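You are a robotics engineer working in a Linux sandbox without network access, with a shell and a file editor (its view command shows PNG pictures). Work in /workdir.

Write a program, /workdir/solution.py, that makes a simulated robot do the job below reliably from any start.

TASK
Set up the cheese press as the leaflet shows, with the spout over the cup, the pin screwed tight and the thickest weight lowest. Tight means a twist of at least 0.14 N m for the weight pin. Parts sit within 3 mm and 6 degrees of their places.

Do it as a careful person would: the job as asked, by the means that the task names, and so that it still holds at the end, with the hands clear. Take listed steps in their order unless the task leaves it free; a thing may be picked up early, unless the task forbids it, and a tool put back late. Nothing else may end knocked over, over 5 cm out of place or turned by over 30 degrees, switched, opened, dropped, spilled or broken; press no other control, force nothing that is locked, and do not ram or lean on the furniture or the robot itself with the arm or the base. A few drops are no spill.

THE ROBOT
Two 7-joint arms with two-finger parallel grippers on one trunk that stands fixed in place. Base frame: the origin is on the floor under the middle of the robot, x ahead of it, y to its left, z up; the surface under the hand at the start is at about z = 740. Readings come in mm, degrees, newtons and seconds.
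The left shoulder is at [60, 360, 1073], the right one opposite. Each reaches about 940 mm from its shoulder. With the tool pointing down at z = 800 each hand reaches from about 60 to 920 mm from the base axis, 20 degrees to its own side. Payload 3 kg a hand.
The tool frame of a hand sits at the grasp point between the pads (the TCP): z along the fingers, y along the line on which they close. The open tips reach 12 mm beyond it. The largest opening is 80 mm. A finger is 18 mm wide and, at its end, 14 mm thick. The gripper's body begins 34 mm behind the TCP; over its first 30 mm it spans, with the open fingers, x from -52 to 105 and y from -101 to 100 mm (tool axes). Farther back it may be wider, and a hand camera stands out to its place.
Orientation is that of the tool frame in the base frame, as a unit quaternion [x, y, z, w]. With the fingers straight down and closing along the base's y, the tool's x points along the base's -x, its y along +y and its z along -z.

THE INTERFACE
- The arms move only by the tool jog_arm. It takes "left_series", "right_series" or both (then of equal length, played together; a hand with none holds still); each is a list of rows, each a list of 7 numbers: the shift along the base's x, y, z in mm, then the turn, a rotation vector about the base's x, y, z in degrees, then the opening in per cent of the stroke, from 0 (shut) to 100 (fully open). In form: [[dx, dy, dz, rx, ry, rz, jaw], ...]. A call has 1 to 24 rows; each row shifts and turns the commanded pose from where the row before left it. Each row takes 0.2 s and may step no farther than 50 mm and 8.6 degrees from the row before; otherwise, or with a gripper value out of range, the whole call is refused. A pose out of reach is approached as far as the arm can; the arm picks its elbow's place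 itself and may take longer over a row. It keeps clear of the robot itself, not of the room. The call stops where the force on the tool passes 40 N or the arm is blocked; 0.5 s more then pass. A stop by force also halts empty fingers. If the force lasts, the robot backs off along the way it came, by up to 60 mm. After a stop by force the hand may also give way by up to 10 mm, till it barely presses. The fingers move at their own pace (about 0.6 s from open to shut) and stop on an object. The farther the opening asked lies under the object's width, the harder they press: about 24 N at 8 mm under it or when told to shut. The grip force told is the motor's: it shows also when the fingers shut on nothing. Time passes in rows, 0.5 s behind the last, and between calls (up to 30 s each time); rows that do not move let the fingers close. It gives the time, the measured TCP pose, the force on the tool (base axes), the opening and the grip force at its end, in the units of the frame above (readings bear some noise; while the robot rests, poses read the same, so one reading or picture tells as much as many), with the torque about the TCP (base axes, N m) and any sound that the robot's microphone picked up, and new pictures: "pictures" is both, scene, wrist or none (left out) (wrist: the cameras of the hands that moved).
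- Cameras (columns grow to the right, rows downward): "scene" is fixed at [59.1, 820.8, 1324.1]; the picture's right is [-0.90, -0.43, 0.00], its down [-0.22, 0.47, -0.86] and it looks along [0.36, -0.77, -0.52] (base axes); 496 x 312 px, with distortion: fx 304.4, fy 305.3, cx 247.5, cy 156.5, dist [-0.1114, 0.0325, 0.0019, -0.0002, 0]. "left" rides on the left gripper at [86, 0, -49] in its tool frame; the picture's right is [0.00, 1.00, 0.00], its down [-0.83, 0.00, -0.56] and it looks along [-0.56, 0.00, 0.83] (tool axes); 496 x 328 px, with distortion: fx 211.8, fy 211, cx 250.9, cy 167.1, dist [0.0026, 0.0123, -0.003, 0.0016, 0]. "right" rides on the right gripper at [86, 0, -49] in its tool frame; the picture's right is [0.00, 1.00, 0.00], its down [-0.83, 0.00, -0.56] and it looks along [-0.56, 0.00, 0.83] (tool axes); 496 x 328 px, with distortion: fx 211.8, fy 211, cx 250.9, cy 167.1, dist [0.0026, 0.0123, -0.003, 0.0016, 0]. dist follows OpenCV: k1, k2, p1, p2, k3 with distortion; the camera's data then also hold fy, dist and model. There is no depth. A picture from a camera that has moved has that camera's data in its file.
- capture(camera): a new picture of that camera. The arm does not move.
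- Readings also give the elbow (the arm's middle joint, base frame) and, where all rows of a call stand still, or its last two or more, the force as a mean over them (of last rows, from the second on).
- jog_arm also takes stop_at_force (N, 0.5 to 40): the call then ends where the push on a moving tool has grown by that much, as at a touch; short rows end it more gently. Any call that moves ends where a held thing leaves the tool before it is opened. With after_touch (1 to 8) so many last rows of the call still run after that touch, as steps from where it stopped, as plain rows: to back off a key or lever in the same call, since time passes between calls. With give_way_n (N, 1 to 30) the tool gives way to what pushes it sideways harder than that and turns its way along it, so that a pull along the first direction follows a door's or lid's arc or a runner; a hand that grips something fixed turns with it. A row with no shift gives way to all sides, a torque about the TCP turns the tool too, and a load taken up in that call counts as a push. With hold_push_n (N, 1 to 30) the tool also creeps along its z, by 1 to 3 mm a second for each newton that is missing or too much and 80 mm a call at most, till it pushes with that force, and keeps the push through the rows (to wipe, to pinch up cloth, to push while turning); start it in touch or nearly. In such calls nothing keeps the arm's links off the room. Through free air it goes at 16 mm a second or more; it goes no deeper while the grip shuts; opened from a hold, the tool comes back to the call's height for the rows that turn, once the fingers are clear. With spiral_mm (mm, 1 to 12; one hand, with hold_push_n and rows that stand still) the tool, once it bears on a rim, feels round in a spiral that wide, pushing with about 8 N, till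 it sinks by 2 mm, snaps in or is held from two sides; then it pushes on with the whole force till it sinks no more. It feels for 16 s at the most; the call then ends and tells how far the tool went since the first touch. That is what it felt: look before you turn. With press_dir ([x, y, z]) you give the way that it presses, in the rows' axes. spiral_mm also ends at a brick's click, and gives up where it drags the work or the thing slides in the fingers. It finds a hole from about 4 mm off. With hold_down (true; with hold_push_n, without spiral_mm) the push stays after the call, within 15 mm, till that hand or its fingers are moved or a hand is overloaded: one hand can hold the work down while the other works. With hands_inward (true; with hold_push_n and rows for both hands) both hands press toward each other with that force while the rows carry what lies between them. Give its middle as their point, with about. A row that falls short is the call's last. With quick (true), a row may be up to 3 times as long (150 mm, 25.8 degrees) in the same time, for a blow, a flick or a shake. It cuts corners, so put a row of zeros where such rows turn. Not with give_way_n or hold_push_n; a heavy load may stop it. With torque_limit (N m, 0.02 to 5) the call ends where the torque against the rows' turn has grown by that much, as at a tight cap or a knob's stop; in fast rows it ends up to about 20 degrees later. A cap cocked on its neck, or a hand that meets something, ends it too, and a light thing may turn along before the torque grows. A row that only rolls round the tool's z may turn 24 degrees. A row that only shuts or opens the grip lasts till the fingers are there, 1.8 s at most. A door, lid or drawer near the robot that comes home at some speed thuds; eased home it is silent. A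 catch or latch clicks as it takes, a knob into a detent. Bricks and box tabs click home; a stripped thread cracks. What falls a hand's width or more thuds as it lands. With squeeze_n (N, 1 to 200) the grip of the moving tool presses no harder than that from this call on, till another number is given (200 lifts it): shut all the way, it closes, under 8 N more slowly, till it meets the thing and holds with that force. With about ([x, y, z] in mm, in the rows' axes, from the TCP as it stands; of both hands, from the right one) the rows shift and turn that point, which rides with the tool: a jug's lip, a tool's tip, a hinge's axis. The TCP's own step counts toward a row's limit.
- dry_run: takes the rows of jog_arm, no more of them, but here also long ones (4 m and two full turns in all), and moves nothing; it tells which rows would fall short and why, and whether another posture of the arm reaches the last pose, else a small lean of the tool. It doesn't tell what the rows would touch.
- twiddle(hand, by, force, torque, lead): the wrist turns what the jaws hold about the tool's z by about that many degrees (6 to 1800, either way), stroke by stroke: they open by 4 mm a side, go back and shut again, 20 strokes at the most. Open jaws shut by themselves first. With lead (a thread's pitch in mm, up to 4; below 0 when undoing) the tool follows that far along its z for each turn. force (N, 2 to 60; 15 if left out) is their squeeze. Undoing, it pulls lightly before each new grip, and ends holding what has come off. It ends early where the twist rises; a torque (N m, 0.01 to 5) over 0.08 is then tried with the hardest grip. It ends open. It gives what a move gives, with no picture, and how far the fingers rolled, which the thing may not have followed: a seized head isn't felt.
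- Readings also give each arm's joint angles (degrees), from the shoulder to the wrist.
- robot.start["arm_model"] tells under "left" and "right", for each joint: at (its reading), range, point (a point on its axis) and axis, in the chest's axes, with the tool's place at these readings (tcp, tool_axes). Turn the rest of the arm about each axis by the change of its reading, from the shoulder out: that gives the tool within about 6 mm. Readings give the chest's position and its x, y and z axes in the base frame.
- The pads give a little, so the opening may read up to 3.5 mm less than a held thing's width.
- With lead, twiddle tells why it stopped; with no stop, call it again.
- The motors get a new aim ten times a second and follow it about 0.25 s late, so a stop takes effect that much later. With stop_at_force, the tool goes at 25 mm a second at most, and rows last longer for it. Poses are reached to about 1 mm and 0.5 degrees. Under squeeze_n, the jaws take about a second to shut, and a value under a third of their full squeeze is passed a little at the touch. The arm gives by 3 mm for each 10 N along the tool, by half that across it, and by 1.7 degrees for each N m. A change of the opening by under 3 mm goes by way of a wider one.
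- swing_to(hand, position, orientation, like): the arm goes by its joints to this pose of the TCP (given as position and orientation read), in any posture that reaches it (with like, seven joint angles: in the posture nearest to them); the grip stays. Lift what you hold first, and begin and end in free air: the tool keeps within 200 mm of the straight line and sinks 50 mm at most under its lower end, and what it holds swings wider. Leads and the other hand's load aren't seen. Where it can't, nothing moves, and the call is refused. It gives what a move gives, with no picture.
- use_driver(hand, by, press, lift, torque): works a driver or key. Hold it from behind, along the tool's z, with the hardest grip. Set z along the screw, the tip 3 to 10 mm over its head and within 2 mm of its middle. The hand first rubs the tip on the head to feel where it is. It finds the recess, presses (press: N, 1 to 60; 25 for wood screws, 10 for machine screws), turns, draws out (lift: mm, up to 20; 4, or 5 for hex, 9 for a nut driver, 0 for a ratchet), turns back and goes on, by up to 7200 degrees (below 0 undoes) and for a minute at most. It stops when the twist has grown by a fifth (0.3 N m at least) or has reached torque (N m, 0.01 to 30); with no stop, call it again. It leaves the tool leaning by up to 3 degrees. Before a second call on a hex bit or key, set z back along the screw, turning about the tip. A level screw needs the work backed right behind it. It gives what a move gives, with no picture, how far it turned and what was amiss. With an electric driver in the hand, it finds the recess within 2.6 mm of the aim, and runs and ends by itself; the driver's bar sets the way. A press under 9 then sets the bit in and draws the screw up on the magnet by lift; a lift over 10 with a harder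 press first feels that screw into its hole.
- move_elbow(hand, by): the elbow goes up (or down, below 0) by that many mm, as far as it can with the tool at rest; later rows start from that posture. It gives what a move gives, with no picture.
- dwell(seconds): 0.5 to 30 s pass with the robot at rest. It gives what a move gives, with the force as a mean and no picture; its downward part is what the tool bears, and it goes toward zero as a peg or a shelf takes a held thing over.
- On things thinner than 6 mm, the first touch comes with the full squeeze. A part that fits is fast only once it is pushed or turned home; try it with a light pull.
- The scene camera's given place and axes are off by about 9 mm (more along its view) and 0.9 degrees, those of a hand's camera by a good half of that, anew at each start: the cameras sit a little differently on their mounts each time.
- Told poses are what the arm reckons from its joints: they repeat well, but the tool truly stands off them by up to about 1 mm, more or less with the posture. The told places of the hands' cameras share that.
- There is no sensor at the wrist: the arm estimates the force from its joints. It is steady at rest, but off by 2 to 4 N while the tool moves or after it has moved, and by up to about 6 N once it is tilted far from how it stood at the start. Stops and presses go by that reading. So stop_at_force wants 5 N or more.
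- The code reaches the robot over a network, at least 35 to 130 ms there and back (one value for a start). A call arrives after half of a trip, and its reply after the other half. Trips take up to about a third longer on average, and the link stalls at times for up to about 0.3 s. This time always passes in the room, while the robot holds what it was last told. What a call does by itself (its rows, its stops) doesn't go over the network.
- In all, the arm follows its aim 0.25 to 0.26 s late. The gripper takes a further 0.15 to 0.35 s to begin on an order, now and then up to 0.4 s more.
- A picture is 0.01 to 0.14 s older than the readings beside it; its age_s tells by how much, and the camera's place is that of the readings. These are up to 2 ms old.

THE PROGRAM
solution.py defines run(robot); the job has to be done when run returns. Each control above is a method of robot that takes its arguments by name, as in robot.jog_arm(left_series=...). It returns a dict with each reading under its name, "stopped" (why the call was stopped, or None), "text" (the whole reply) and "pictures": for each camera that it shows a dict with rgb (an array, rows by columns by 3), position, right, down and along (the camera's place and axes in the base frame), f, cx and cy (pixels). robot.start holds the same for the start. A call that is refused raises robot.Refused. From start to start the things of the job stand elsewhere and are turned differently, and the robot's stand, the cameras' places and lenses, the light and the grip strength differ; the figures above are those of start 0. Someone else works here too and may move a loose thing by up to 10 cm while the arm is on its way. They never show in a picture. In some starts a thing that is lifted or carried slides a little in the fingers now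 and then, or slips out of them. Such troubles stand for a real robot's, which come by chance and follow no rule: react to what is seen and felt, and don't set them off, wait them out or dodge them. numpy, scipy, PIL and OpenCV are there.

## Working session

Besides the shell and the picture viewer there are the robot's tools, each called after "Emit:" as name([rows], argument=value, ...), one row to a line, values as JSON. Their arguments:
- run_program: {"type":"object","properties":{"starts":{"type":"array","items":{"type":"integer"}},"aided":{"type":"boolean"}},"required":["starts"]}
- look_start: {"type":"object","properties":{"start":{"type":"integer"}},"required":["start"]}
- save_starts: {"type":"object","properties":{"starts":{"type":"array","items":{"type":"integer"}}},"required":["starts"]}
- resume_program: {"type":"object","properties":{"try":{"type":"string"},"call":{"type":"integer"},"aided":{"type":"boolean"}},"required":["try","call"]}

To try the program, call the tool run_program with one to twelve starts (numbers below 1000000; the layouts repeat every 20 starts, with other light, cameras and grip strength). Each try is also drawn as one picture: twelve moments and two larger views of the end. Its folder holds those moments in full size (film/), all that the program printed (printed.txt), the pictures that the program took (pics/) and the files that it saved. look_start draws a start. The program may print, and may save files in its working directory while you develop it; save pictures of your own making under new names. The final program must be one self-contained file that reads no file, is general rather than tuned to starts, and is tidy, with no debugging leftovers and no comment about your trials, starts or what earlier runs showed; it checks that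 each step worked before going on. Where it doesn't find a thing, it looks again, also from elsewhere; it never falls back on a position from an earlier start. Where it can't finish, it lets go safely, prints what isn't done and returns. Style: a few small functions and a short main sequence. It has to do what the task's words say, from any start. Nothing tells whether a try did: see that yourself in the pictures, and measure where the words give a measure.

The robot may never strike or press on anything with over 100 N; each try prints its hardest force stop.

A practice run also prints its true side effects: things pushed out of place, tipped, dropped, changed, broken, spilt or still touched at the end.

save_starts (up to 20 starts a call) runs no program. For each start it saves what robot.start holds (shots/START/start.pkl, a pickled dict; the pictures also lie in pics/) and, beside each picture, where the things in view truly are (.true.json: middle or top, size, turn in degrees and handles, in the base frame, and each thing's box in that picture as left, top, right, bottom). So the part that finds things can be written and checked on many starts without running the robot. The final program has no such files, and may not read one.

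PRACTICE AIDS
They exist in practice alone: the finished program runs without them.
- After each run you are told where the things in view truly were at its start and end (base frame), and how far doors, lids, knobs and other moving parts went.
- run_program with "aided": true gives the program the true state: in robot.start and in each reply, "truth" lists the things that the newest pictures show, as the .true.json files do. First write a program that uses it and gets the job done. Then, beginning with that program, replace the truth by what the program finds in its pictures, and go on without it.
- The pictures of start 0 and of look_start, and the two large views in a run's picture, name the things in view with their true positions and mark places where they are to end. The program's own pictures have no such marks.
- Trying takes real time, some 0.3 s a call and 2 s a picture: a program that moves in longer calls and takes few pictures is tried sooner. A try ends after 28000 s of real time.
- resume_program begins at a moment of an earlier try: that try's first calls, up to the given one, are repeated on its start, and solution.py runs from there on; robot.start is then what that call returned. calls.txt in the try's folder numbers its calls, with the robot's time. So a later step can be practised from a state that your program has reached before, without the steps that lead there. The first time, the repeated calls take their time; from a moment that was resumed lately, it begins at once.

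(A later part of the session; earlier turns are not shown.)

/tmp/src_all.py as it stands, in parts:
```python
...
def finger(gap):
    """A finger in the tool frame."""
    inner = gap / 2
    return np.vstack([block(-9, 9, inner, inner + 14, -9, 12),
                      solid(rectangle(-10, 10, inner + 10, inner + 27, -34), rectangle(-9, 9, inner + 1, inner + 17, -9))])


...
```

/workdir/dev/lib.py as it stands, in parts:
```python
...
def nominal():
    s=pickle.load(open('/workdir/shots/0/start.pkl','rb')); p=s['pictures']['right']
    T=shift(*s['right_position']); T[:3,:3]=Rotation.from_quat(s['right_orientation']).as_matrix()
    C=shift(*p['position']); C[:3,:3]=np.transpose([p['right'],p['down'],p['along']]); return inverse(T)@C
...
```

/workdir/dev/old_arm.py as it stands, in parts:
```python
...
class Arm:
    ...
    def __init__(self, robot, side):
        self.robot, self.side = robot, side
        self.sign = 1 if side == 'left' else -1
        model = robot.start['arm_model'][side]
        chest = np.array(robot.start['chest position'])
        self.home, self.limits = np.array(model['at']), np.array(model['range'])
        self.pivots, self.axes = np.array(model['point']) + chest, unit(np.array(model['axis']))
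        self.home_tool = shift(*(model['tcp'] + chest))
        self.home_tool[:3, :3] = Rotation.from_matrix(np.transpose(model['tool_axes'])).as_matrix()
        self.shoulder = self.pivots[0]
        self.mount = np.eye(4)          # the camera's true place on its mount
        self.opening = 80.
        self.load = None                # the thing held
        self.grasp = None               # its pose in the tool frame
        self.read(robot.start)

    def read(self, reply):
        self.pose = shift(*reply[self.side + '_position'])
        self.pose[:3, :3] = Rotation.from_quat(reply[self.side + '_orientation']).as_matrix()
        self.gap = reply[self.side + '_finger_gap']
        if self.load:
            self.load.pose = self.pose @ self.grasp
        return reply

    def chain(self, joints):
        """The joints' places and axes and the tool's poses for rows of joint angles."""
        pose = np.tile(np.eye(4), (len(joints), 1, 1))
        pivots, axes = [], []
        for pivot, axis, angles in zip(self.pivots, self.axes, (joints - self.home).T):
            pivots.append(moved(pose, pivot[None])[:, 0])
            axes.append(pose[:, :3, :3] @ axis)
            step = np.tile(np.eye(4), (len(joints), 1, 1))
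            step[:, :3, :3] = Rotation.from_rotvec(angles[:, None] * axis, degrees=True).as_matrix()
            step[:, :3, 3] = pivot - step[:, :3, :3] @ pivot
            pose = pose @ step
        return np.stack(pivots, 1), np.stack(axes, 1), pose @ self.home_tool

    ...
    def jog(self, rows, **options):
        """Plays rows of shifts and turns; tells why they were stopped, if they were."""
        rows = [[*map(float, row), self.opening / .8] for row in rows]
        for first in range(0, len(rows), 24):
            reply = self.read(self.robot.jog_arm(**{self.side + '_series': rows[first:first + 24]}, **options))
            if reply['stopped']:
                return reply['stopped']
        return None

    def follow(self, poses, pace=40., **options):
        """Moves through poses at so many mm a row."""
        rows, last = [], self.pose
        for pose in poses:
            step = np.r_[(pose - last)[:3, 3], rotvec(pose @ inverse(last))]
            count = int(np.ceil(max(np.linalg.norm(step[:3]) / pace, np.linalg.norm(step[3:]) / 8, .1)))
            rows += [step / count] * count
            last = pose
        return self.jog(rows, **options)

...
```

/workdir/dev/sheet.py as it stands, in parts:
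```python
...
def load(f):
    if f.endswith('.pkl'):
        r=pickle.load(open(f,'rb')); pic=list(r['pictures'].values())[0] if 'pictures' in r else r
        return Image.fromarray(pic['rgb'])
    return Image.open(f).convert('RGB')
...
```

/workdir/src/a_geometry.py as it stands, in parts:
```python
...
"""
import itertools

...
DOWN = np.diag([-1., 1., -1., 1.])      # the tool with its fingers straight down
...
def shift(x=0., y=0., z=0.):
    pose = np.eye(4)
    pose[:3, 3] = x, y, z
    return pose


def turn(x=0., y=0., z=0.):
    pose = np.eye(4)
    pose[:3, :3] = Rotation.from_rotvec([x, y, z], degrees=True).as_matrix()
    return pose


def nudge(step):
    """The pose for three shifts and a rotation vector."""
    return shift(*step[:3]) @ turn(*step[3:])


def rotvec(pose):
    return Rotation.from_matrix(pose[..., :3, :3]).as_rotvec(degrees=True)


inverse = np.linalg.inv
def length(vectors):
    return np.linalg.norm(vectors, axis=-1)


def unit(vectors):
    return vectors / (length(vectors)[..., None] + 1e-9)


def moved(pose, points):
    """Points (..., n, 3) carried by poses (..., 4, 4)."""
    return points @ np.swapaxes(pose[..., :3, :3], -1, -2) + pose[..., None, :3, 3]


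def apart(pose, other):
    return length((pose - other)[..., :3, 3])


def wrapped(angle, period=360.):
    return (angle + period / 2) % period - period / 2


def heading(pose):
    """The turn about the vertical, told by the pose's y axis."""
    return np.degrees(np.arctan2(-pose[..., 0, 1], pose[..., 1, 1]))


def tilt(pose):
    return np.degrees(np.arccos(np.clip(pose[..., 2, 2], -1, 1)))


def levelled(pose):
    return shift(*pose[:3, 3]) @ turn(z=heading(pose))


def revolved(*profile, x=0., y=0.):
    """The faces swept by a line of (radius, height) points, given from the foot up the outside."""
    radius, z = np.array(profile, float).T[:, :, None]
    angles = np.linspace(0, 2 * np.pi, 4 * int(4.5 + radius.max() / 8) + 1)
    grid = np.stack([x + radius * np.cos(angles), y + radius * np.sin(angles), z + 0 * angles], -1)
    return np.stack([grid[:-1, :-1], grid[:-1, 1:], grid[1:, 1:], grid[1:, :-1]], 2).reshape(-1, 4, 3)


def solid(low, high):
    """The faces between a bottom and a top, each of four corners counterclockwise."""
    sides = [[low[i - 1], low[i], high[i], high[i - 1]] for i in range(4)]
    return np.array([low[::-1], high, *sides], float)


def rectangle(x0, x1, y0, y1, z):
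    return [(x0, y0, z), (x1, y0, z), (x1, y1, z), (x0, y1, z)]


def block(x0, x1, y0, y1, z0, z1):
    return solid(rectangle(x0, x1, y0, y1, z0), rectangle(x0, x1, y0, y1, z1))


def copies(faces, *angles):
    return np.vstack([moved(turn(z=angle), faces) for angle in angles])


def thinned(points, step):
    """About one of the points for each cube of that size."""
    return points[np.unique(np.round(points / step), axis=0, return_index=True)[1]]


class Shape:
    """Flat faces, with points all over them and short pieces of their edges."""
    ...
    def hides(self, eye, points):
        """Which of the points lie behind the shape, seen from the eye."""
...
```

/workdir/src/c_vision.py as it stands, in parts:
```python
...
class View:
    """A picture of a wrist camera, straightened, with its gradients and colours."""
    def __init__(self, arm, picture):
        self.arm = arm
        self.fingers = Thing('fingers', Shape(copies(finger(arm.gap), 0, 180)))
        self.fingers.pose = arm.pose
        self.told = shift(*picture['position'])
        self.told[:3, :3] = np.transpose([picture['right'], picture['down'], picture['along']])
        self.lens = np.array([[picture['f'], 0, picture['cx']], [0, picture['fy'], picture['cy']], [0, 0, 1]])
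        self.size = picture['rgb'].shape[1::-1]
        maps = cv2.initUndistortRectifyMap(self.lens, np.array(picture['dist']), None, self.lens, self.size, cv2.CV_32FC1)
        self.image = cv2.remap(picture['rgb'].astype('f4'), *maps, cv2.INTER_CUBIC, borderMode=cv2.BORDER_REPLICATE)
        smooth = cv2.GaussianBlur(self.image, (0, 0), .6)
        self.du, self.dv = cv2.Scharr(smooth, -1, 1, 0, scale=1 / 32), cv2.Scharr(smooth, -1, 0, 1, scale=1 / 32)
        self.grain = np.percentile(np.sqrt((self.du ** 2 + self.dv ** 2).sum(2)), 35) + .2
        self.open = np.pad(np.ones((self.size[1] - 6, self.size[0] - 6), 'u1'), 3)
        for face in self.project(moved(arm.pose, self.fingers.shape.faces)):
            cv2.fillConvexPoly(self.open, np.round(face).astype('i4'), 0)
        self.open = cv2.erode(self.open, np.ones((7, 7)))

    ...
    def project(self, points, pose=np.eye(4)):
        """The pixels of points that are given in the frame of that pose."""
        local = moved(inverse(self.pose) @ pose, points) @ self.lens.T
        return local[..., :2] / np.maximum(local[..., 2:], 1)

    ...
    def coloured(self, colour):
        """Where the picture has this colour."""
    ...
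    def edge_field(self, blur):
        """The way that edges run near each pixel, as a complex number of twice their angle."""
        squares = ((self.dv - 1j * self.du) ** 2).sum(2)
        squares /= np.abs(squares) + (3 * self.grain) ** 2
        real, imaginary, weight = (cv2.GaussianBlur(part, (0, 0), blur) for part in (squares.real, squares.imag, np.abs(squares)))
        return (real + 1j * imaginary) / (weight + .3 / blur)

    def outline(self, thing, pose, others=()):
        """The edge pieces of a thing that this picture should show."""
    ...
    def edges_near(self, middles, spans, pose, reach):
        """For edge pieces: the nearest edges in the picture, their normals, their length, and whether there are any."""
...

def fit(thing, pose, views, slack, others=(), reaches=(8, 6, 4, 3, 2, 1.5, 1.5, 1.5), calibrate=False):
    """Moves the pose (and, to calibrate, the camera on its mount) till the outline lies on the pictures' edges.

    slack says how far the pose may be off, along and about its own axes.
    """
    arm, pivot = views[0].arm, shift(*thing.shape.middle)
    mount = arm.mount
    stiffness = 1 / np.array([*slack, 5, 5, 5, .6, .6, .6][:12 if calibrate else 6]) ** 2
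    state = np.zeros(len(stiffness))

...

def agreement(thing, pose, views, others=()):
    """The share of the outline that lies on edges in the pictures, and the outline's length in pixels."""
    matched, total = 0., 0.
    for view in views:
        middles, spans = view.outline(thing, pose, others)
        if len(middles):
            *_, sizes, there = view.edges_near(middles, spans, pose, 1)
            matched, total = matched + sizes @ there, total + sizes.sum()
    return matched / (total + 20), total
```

View /workdir/pics/v.png

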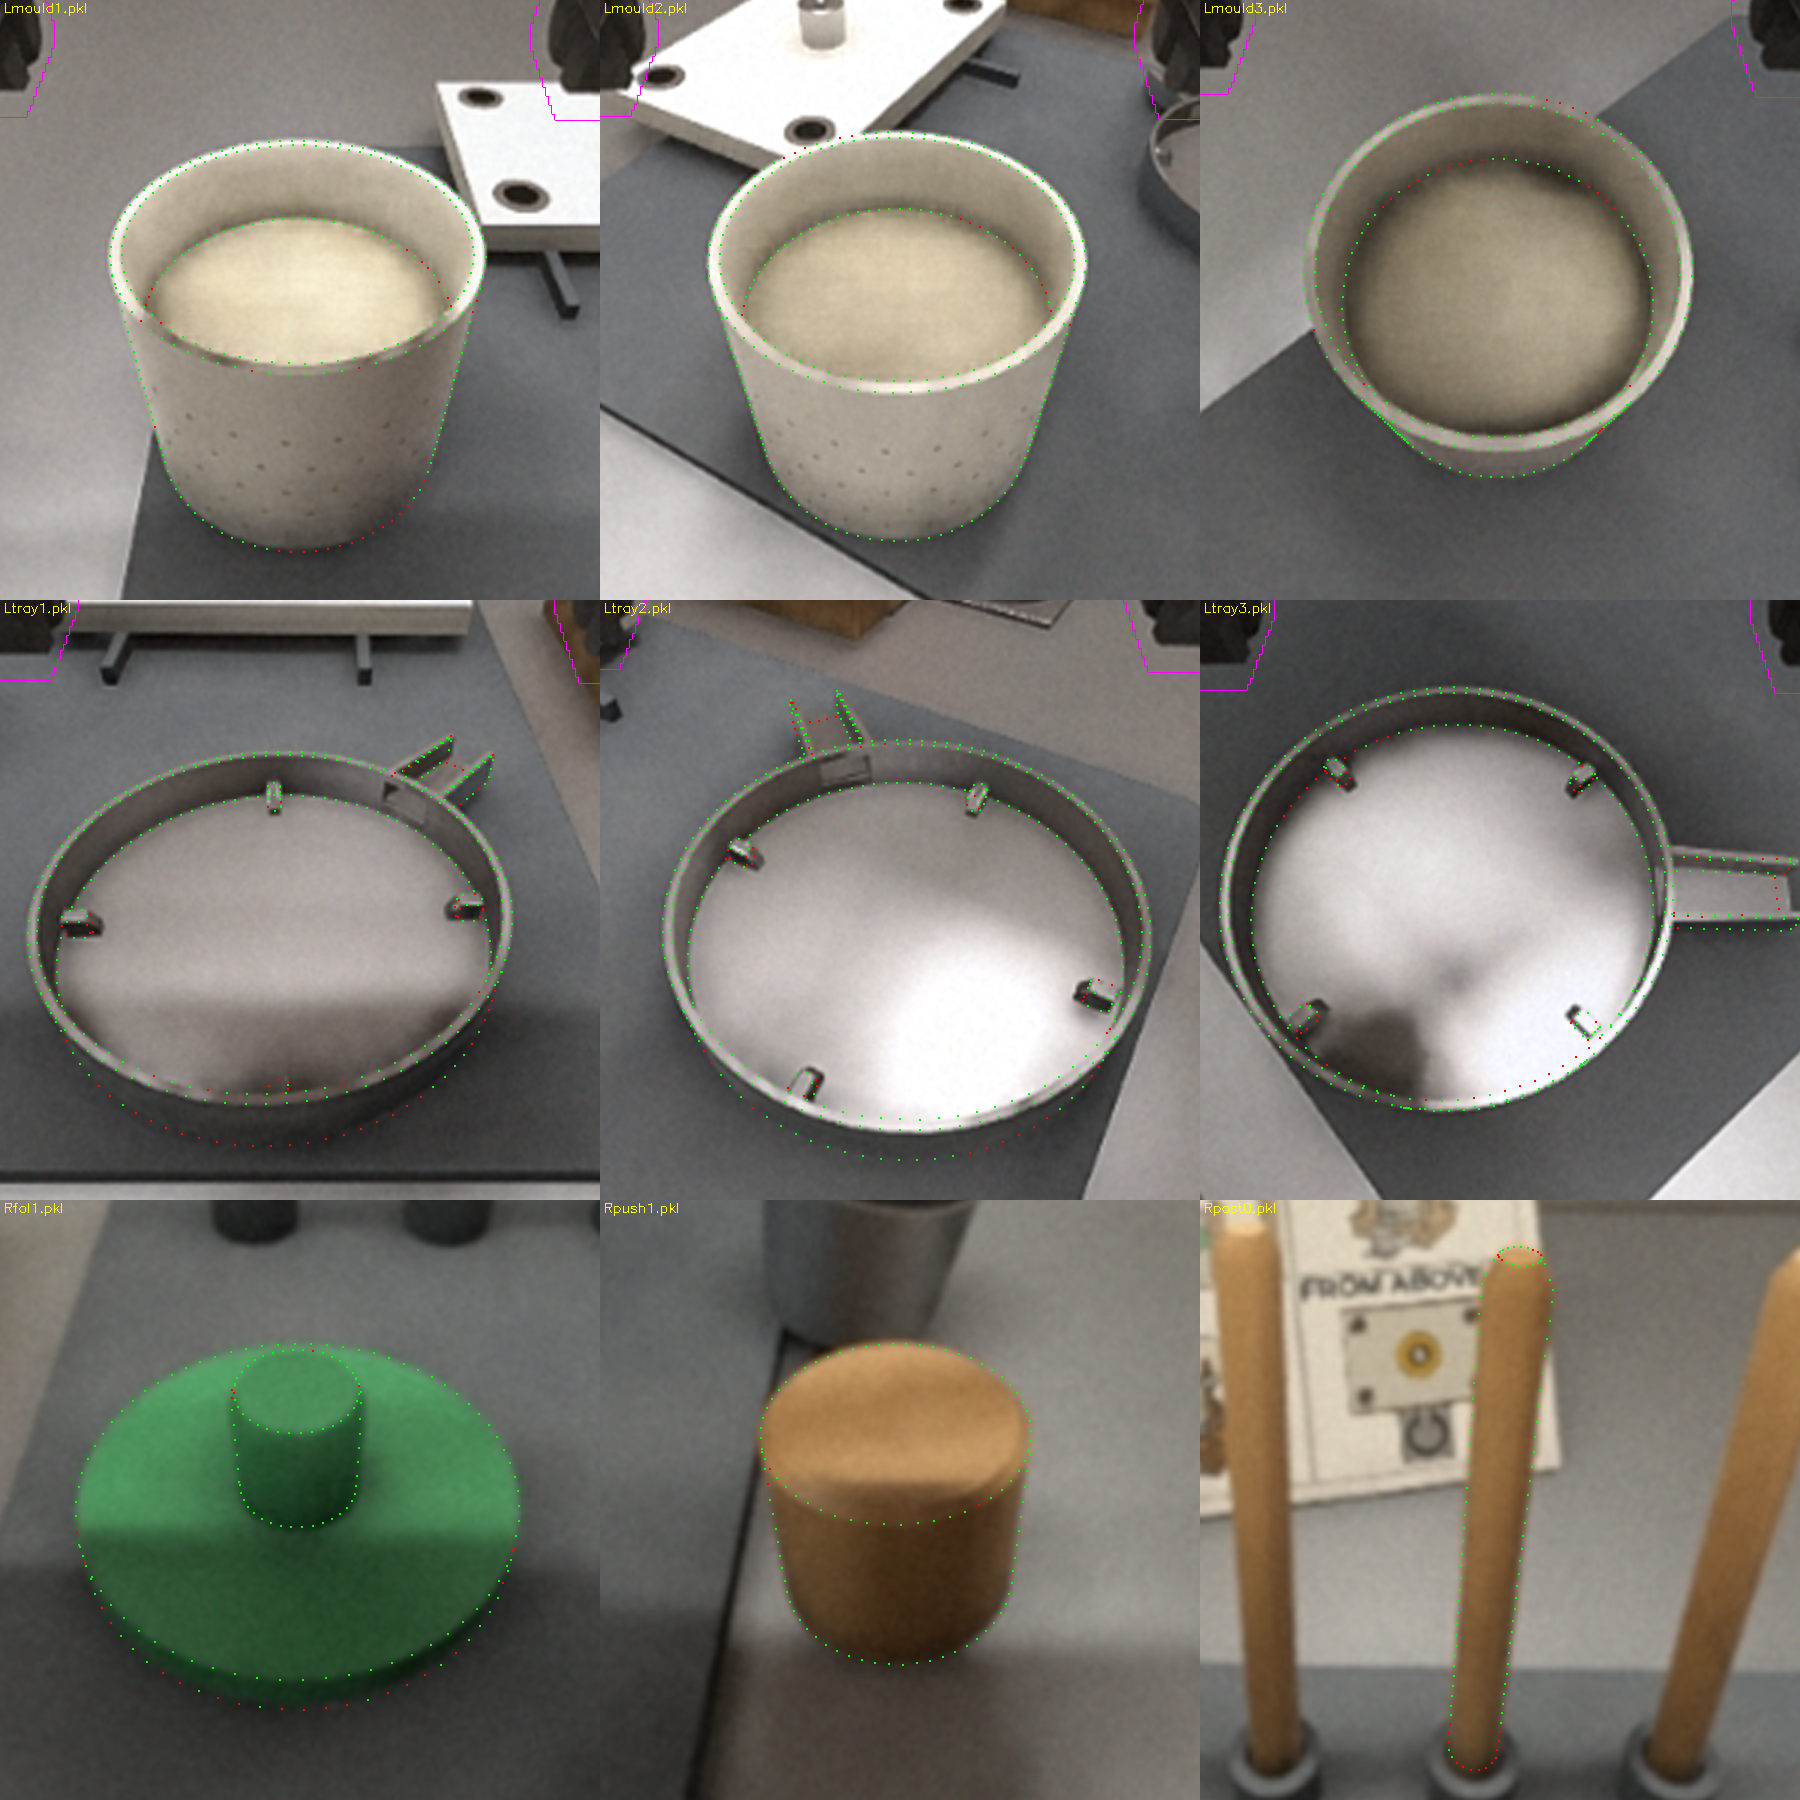

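```bash
cd /workdir && cat > src/b_parts.py <<'E'
# ---------------------------------------------------------------- the things on the table

SOCKETS = [(x, y) for x in (45, -45) for y in (75, -75)]
CUP_RING = -103.5
BOARD = 8.
PIN_TOP = 58.


class Thing:
    """A thing with its shape (origin in the middle of its foot) and, once it is found, its pose.

    period: the turn about its own axis after which it looks the same, 0 if it is round.
    pinch: the radius and the height at which the fingers take it, its width there and their opening.
    """

    def __init__(self, name, shape, colour='plain', period=0, pinch=None, topples=False):
        self.name, self.shape, self.colour, self.period = name, shape, colour, period
        self.pinch, self.topples = pinch, topples
        self.pose = None


def base():
    shape = Shape(block(-68, 68, -95, 95, 28, 50), block(-65, 65, -92, 92, 0, 28),
                  revolved((65.2, 50), (65.2, 54), (61.3, 54), (61.3, 50)),
                  *[revolved((11.8, 50.7), (8, 50.7), x=x, y=y) for x, y in SOCKETS],
                  block(-136.5, -68, -33, 33, 0, 3.5),
                  revolved((27, 3.5), (27, 7), (24.4, 7), (24.4, 3.5), x=CUP_RING))
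    return Thing('base', shape, 'wood', period=360)


def leaflet():
    return Thing('leaflet', Shape(solid(rectangle(0, 193, -210, 210, 0), rectangle(135, 137, -210, 210, 265))),
                 period=360)


def board(name, *fittings):
    return Thing(name, Shape(block(-170, 170, -165, 165, 0, BOARD), *fittings), period=360)


def tray():
    shape = Shape(revolved((0, 0), (60, 0), (60, 19.7), (57.8, 19.7), (57.8, 3.5), (0, 3.5)),
                  block(-93, -59, -7.5, 7.5, 3.5, 6), block(-96, -59, 7.5, 9.5, 3.5, 14.5),
                  block(-96, -59, -9.5, -7.5, 3.5, 14.5), copies(block(49, 56, -2, 2, 3.5, 10), 45, 135, 225, 315))
    return Thing('tray', shape, period=360, pinch=(58.8, 17, 2.5, 12))


def plate():
    shape = Shape(block(-64, 64, -95, 95, 0, 14), revolved((12, 14), (12, 33), (3.5, 33), (3.5, 46), (0, 46)),
                  *[revolved((12, 14), (7.3, 13.5), x=x, y=y) for x, y in SOCKETS])
    return Thing('plate', shape, period=180, pinch=(0, 28, 24, 42))


def round_part(name, colour, profile, pinch, topples=False):
    return Thing(name, Shape(revolved(*profile)), colour, pinch=pinch, topples=topples)


def weight(name, colour, height):
    profile = [(13, 0), (29, 0), (29, height), (13.3, height), (13, 0)]
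    return round_part(name + ' weight', colour, profile, (0, height + 2, 58, 80))


class Kit:
    """All the things of the job."""

    def __init__(self):
        self.base, self.leaflet, self.tray, self.plate = base(), leaflet(), tray(), plate()
        rack = [revolved((11, BOARD), (11, 28), (7.5, 28), x=125, y=y) for y in (-45, 10, 65, 120)]
        self.boards = [board('left board'), board('right board', *rack)]
        self.cup = round_part('cup', 'plain', [(0, 0), (23.8, 0), (26.7, 42), (25.4, 42), (22.4, 1.5), (0, 1.5)],
                              (0, 31, 52, 72), topples=True)
        self.posts = [round_part('post', 'wood', [(0, 0), (6.8, 0), (6.8, 165.5), (4, 172), (0, 172)],
                                 (0, 157, 14, 32), topples=True) for _ in SOCKETS]
        self.mould = round_part('mould', 'plain', [(0, 0), (46, 0), (46, 80), (43.2, 80), (43.2, 54), (0, 54)],
                                (44.6, 73, 4, 20))
        self.follower = round_part('follower', 'green', [(0, 0), (42, 0), (42, 10), (11.5, 10), (11.5, 33), (10.6, 34),
                                                         (0, 34)], (0, 26, 23, 40))
        self.pusher = round_part('pusher', 'wood', [(0, 0), (23, 0), (23, 38.5), (21.2, 40), (0, 40)],
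                                 (0, 32, 46, 64), topples=True)
        self.pin = round_part('pin', 'plain', [(0, 0), (12, 0), (12, 52), (9.2, PIN_TOP), (0, PIN_TOP)],
                              (0, 42, 24, 42), topples=True)
        self.weights = [weight('thick', 'red', 30), weight('medium', 'blue', 18), weight('thin', 'yellow', 12)]
        self.things = [self.base, self.leaflet, *self.boards, self.plate, self.mould, self.tray, self.follower,
                       *self.weights, *self.posts, self.pusher, self.cup, self.pin]

    def known(self, *but):
        return [thing for thing in self.things if thing.pose is not None and thing not in but]


def fingers(gap):
    """The faces of both fingers in the tool frame."""
    inner = gap / 2
    shank = solid(rectangle(-10, 10, inner + 10, inner + 28, -34), rectangle(-9, 9, inner + 1, inner + 17, -9))
    return copies(np.vstack([block(-9, 9, inner, inner + 14, -9, 12), shank]), 0, 180)


def hand_points():
    """Points on the hand behind the fingers: body, side block, camera, its stalk, the wrist and its lug."""
    shape = Shape(block(-22, 22, -102, 102, -64, -34), block(-30, 30, -103, 103, -110, -64),
                  block(-52, -22, -16, 16, -83, -45), block(78, 111, -14, 14, -84, -50),
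                  block(30, 80, -5, 5, -100, -72), revolved((44, -160), (44, -110)),
                  block(-38, 38, -90, -20, -150, -110))
    return np.vstack([thinned(shape.skin, 9), shape.pieces[:, 0]])


E
python3 - <<'E'
s=open('/workdir/src/c_vision.py').read()
s=s.replace("""        self.arm = arm
        self.fingers = Thing('fingers', Shape(copies(finger(arm.gap), 0, 180)))
        self.fingers.pose = arm.pose
""","""        self.arm = arm
""").replace("self.project(moved(arm.pose, self.fingers.shape.faces))","self.project(fingers(arm.gap), arm.pose)")
a=s.index("def fit("); b=s.index("def agreement(")
s=s[:a]+'''def fit(thing, pose, views, slack, others=(), pivot=None, reaches=(8, 6, 4, 3, 2, 1.5, 1.5, 1.5), calibrate=False):
    """Moves the pose (and, to calibrate, the camera on its mount) till the outline lies on the pictures' edges.

    slack says how far the pose may be off, along and about the pivot's axes.
    """
    arm, mount = views[0].arm, views[0].arm.mount
    if pivot is None:
        pivot = shift(*moved(pose, thing.shape.middle[None])[0])
    stiffness = 1 / np.array([*slack, 4, 4, 4, .5, .5, .5][:12 if calibrate else 6]) ** 2
    state = np.zeros(len(stiffness))

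    def posed(state):
        if calibrate:
            arm.mount = mount @ nudge(state[6:])
        return pivot @ nudge(state[:6]) @ inverse(pivot) @ pose

    def misses(state):
        trial = posed(state)
        return np.concatenate([((view.project(middles, trial) - pixels) * normals).sum(1)
                               for view, middles, pixels, normals, *_ in found])

    for number, reach in enumerate(reaches):
        now = posed(state)
        if number % 3 == 0:
            outlines = [(view, *view.outline(thing, now, others)) for view in views]
        found = [(view, middles, *view.edges_near(middles, spans, now, reach))
                 for view, middles, spans in outlines if len(middles)]
        if not found:
            break
        weights = np.concatenate([sizes * there / np.sqrt(sizes.sum()) for *_, sizes, there in found]) * TRUST
        miss = misses(state)
        slopes = np.stack([misses(state + .01 * step) - miss for step in np.eye(len(state))], 1) / .01
        change = np.zeros(len(state))
        for scale in reach / np.array([.7, 1, 1.5, 2]):
            weighed = slopes.T * weights / (1 + ((miss + slopes @ change) / scale) ** 2) ** 2
            change = -np.linalg.solve(weighed @ slopes + np.diag(stiffness), weighed @ miss + stiffness * state)
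        state += change
    return posed(state)


def agreement(thing, pose, views, others=()):
    """The share of the outline that lies on edges in the pictures, and the outline's length in pixels."""
    matched, total = 0., 0.
    for view in views:
        middles, spans = view.outline(thing, pose, others)
        if len(middles):
            *_, sizes, there = view.edges_near(middles, spans, pose, 1)
            matched, total = matched + sizes @ there, total + sizes.sum()
    return matched / (total + 20), total


def settle(thing, pose, views, others, slack=6):
    """Fits a thing that rests on something. A lean of a few degrees is taken only on good evidence."""
    pose = fit(thing, pose, views, [slack, slack, slack / 2, 6, 6, 6], others)
    if tilt(pose) < 4:
        pose = fit(thing, levelled(pose), views, [3, 3, 1.5, .4, .4, 3], others, reaches=(3, 2, 1.5))
    return pose


@functools.cache
def template(shape, direction):
    """A few edge pieces and face points of a shape as they show from afar in one direction."""
    toward = unit(np.array(direction))
    eye = shape.middle + 400 * toward
    middles, spans = shape.outline(eye)
    reached = np.cumsum(length(np.cross(spans, toward)))
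    chosen = np.searchsorted(reached, (np.arange(36) + .5) / 36 * reached[-1])
    points = np.random.default_rng(0).permutation(shape.sparse)[:150]
    return np.stack([middles[chosen], spans[chosen], np.resize(points[~shape.hides(eye, points)], (36, 3))])


def likeness(thing, attitude, places, view, field, colour):
    """For a thing in one attitude at many places: how much of it is in view, and how well edges and colour match."""
    camera = inverse(view.pose)
    towards = np.round(2.6 * unit((view.pose[:3, 3] - places) @ attitude[:3, :3]))
    _, first, which = np.unique(towards @ [64, 8, 1], return_index=True, return_inverse=True)
    patterns = np.array([template(thing.shape, tuple(towards[i])) for i in first])
    middles, spans, points = (patterns @ (view.lens @ (camera @ attitude)[:3, :3]).T).astype('f4').swapaxes(0, 1)
    origins = (moved(camera, places) @ view.lens.T).astype('f4')[:, None]
    middles, spans, points = middles[which] + origins, spans[which], points[which, :12] + origins
    pixels = middles[..., :2] / np.maximum(middles[..., 2:], 1)
    along = np.ascontiguousarray(spans[..., :2] - pixels * spans[..., 2:]).view('c8')[..., 0]
    cells = view.cells(pixels)
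    shown = view.open[cells]
    match = (field[cells] * along.conj() / (along + 1e-9)).real * shown
    cells = view.cells(points[..., :2] / np.maximum(points[..., 2:], 1))
    return shown.mean(1), match.mean(1), view.open[cells].mean(1), (colour[cells] * view.open[cells]).mean(1)


def attitudes(thing, step, lying):
    """The ways in which a thing may rest on a flat surface."""
    spins = np.arange(0, 360, np.degrees(step / thing.shape.radius))
    if lying:
        side = shift(z=thing.shape.skin[:, 0].max()) @ turn(y=90) @ shift(*-thing.shape.middle)
        return [turn(z=spin) @ side for spin in spins[spins < 180]]
    if not thing.pinch and thing.name != 'base':
        return [turn(z=spin) for spin in spins if abs(wrapped(spin)) < 25]
    return [turn(z=spin) for spin in spins if spin <= thing.period]


def guesses(thing, views, free_places, lying):
    """The likeliest poses of a thing, each with its score, from a grid over the free places."""
    step = np.clip(np.ptp(thing.shape.skin[:, :2], axis=0).min() / 8, 6, 20)
    places = free_places(step)
    choices = attitudes(thing, step, lying)
    sums = np.zeros((4, len(choices), len(places)), 'f4')
    for view in views:
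        field, colour = view.edge_field(step / 4), view.coloured(thing.colour)
        near = cv2.dilate(view.open * colour, np.ones((2 * int(step),) * 2))
        there = view.cells(view.project(places + [0, 0, thing.shape.middle[2]]))
        inside, hopeful = view.open[there] > 0, near[there] > 0
        if thing.shape.radius > 150:
            inside = hopeful = np.ones(len(places), bool)
        sums[::2, :, inside & ~hopeful] += 1
        for number, attitude in enumerate(choices):
            if hopeful.any():
                sums[:, number, hopeful] += likeness(thing, attitude, places[hopeful] + attitude[:3, 3], view, field, colour)
    scores = sums[1] / (sums[0] + .7) * sums[3] / (sums[2] + .1)
    found = []
    for _ in range(5):
        number, place = np.unravel_index(scores.argmax(), scores.shape)
        found.append((shift(*places[place]) @ choices[number], scores[number, place]))
        alike = np.array([length(rotvec(choice @ choices[number].T)) < 25 for choice in choices])
        scores[np.ix_(alike, length(places - places[place]) < 2.5 * step)] = -1
    return found


'''
s=s.replace("HUES =","TRUST = 3\nHUES =")
open('/workdir/src/c_vision.py','w').write(s)
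s=open('/workdir/src/a_geometry.py').read()
s=s.replace("import itertools","import functools")
open('/workdir/src/a_geometry.py','w').write(s)
E
cat > src/d_arm.py <<'E'
# ---------------------------------------------------------------- the arms

class Arm:
    """One arm: its readings, its reach, its moves and its camera."""

    def __init__(self, robot, side):
        self.robot, self.side = robot, side
        self.sign = 1 if side == 'left' else -1
        model = robot.start['arm_model'][side]
        chest = np.array(robot.start['chest position'])
        self.home, self.limits = np.array(model['at']), np.array(model['range'])
        self.pivots, self.axes = np.array(model['point']) + chest, unit(np.array(model['axis']))
        self.home_tool = shift(*(model['tcp'] + chest))
        self.home_tool[:3, :3] = Rotation.from_matrix(np.transpose(model['tool_axes'])).as_matrix()
        self.shoulder = self.pivots[0]
        self.mount = np.eye(4)          # the camera's true place on its mount
        self.opening = 80.
        self.load = None                # the thing held
        self.grasp = None               # its pose in the tool frame
        self.read(robot.start)

    def read(self, reply):
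        self.pose = shift(*reply[self.side + '_position'])
        self.pose[:3, :3] = Rotation.from_quat(reply[self.side + '_orientation']).as_matrix()
        self.gap = reply[self.side + '_finger_gap']
        if self.load:
            self.load.pose = self.pose @ self.grasp
        return reply

    def chain(self, joints):
        """The joints' places and axes and the tool's poses for rows of joint angles."""
        pose = np.tile(np.eye(4), (len(joints), 1, 1))
        pivots, axes = [], []
        for pivot, axis, angles in zip(self.pivots, self.axes, (joints - self.home).T):
            pivots.append(moved(pose, pivot[None])[:, 0])
            axes.append(pose[:, :3, :3] @ axis)
            step = np.tile(np.eye(4), (len(joints), 1, 1))
            step[:, :3, :3] = Rotation.from_rotvec(angles[:, None] * axis, degrees=True).as_matrix()
            step[:, :3, 3] = pivot - step[:, :3, :3] @ pivot
            pose = pose @ step
        return np.stack(pivots, 1), np.stack(axes, 1), pose @ self.home_tool

    def bearing(self, poses):
        """The direction and distance from the shoulder, and the tool's roll from that direction."""
        offset = poses[..., :2, 3] - self.shoulder[:2]
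        direction = np.degrees(np.arctan2(offset[..., 1], offset[..., 0]))
        return direction, length(offset), wrapped(heading(poses) - direction + 45 * self.sign) - 45 * self.sign

    def reach(self, poses):
        """For tool poses, with the elbow up: the joints' degrees to spare, below 0 if out of reach."""
        direction, _, roll = self.bearing(poses)
        joints = np.tile([0., 25, 0, 105, 0, 55, 0], (len(poses), 1))
        joints[:, 0], joints[:, 6] = -self.sign * direction, self.sign * roll
        free = [0, 1, 3, 4, 5, 6]
        for _ in range(25):
            pivots, axes, tool = self.chain(joints)
            miss = np.hstack([(poses - tool)[:, :3, 3] / 300, np.radians(rotvec(poses @ inverse(tool)))])
            levers = np.cross(axes, tool[:, None, :3, 3] - pivots) / 300
            slopes = np.concatenate([levers, axes], 2)[:, free]
            step = np.linalg.solve(slopes @ slopes.swapaxes(1, 2) + 1e-3 * np.eye(6), slopes @ miss[..., None])
            joints[:, free] += np.clip(np.degrees(step[..., 0]), -15, 15)
        low = np.maximum(self.limits[:, 0] + 8, [-180, -90, -180, 36, -100, -90, -360])
        high = np.minimum(self.limits[:, 1] - [8, 8, 8, 2, 8, 8, 12], [180, 90, 180, 180, 100, 180, 360])
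        self.joints = joints
        return np.where(np.abs(miss).max(1) < .005, np.minimum(joints - low, high - joints).min(1), -1)

    def jog(self, rows, **options):
        """Plays rows of shifts and turns; tells why they were stopped, if they were."""
        rows = [[*map(float, row), self.opening / .8] for row in rows]
        for first in range(0, len(rows), 24):
            reply = self.read(self.robot.jog_arm(**{self.side + '_series': rows[first:first + 24]}, **options))
            if reply['stopped']:
                return reply['stopped']
        return None

    def follow(self, *poses, pace=40., **options):
        """Moves through poses at so many mm a row."""
        rows, last = [], self.pose
        for pose in poses:
            step = np.r_[(pose - last)[:3, 3], rotvec(pose @ inverse(last))]
            count = int(max(length(step[:3]) / pace, length(step[3:]) / 8)) + 1
            rows += [step / count] * count
            last = pose
        return self.jog(rows, **options)

    def set_opening(self, opening):
        self.opening = opening
        self.jog([np.zeros(6)])

    def look(self):
        return View(self, self.robot.capture(camera=self.side)['pictures'][self.side])

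    def route(self, goal, bend=0.):
        """Poses from here to the goal round the shoulder, drawn in toward it by bend on the way."""
        ends = np.array([self.pose, goal])
        direction, distance, roll = self.bearing(ends)
        lean = [turn(z=-heading(end)) @ shift(*-end[:3, 3]) @ end for end in ends]
        change = rotvec(lean[1] @ inverse(lean[0]))
        count = int(max((apart(*ends) + 2 * abs(bend)) / 25, np.ptp(direction + roll) / 6, length(change) / 5)) + 2
        parts = np.linspace(0, 1, count)
        table = np.linspace(*np.transpose([direction, distance, roll, ends[:, 2, 3]]), count)
        return np.array([shift(*self.shoulder[:2], z) @ turn(z=angle) @ shift(radius - bend * np.sin(np.pi * part))
                         @ turn(z=spin) @ turn(*part * change) @ lean[0]
                         for part, (angle, radius, spin, z) in zip(parts, table)])


E
cat > dev/t_ik.py <<'E'
exec(open('/workdir/dev/lib.py').read())
rb=types.SimpleNamespace(start=pickle.load(open('/workdir/shots/13/start.pkl','rb')))
print(len(hand_points()))
A=Arm(rb,'right')
for z in (760,850,930,1100):
    for pitch in(-42,-30,-20,-10,0,10,20,30,42,65):
        xs=np.arange(200,1100,10); P=np.array([shift(x,A.sign*360,z)@turn(y=-pitch)@DOWN for x in xs])
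        sp=A.reach(P); ok=xs[sp>0]; print(pitch,(int(ok.min()-60),int(ok.max()-60),int((ok.max()-ok.min())//10+1-len(ok))) if len(ok) else None,end=' ')
    print(z)
for r in (250,300,350,400,450):
    P=np.array([shift(60+r,-360,760)@turn(x=a)@DOWN for a in(0,3,10,20)]); print(r,A.reach(P),A.joints[0],A.joints[2])
E
python3 dev/t_ik.py
```

```text
3205
-42 (140, 630, 0) -30 (180, 680, 0) -20 (220, 720, 0) -10 (260, 760, 0) 0 (290, 790, 0) 10 (310, 820, 0) 20 (430, 850, 0) 30 (560, 870, 0) 42 (700, 880, 0) 65 (860, 860, 0) 760
-42 (160, 640, 0) -30 (200, 680, 0) -20 (240, 720, 0) -10 (280, 760, 0) 0 (320, 800, 0) 10 (350, 830, 0) 20 (370, 860, 0) 30 (450, 890, 0) 42 (650, 900, 0) 65 (870, 900, 0) 850
-42 (140, 640, 0) -30 (190, 680, 0) -20 (230, 720, 0) -10 (270, 760, 0) 0 (310, 800, 0) 10 (350, 830, 0) 20 (380, 860, 0) 30 (410, 890, 0) 42 (540, 910, 0) 65 (850, 920, 0) 930
-42 (140, 600, 0) -30 (140, 640, 0) -20 (140, 680, 0) -10 (140, 720, 0) 0 (140, 760, 0) 10 (190, 800, 0) 20 (270, 840, 0) 30 (340, 870, 0) 42 (400, 910, 0) 65 (710, 940, 0) 1100
250 [-5.3  -4.88  5.19  5.84] [ -0.    13.97   0.   177.3   -0.   -11.27  -0.01] [ 11.83  13.44   0.   165.33  94.81   9.82 -82.88]
300 [ 2.33  5.45 11.18 11.86] [  0.    15.11   0.   169.67   0.01  -4.79  -0.02] [  9.46  15.39   0.   160.82  77.92  10.08 -68.15]
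350 [10.39 13.54 16.42 18.36] [ -0.03  17.47   0.   161.61  -0.11   0.92   0.07] [  6.62  17.87   0.   155.58  61.81  11.28 -54.63]
400 [18.85 19.79 22.76 25.42] [ -0.01  20.6    0.   153.15  -0.03   6.25   0.01] [  3.97  20.94   0.   149.24  47.96  13.48 -43.14]
450 [27.74 28.12 30.29 33.15] [ -0.01  24.3    0.   144.26  -0.02  11.43   0.  ] [  1.93  24.59   0.   141.71  37.32  16.63 -34.19]
```

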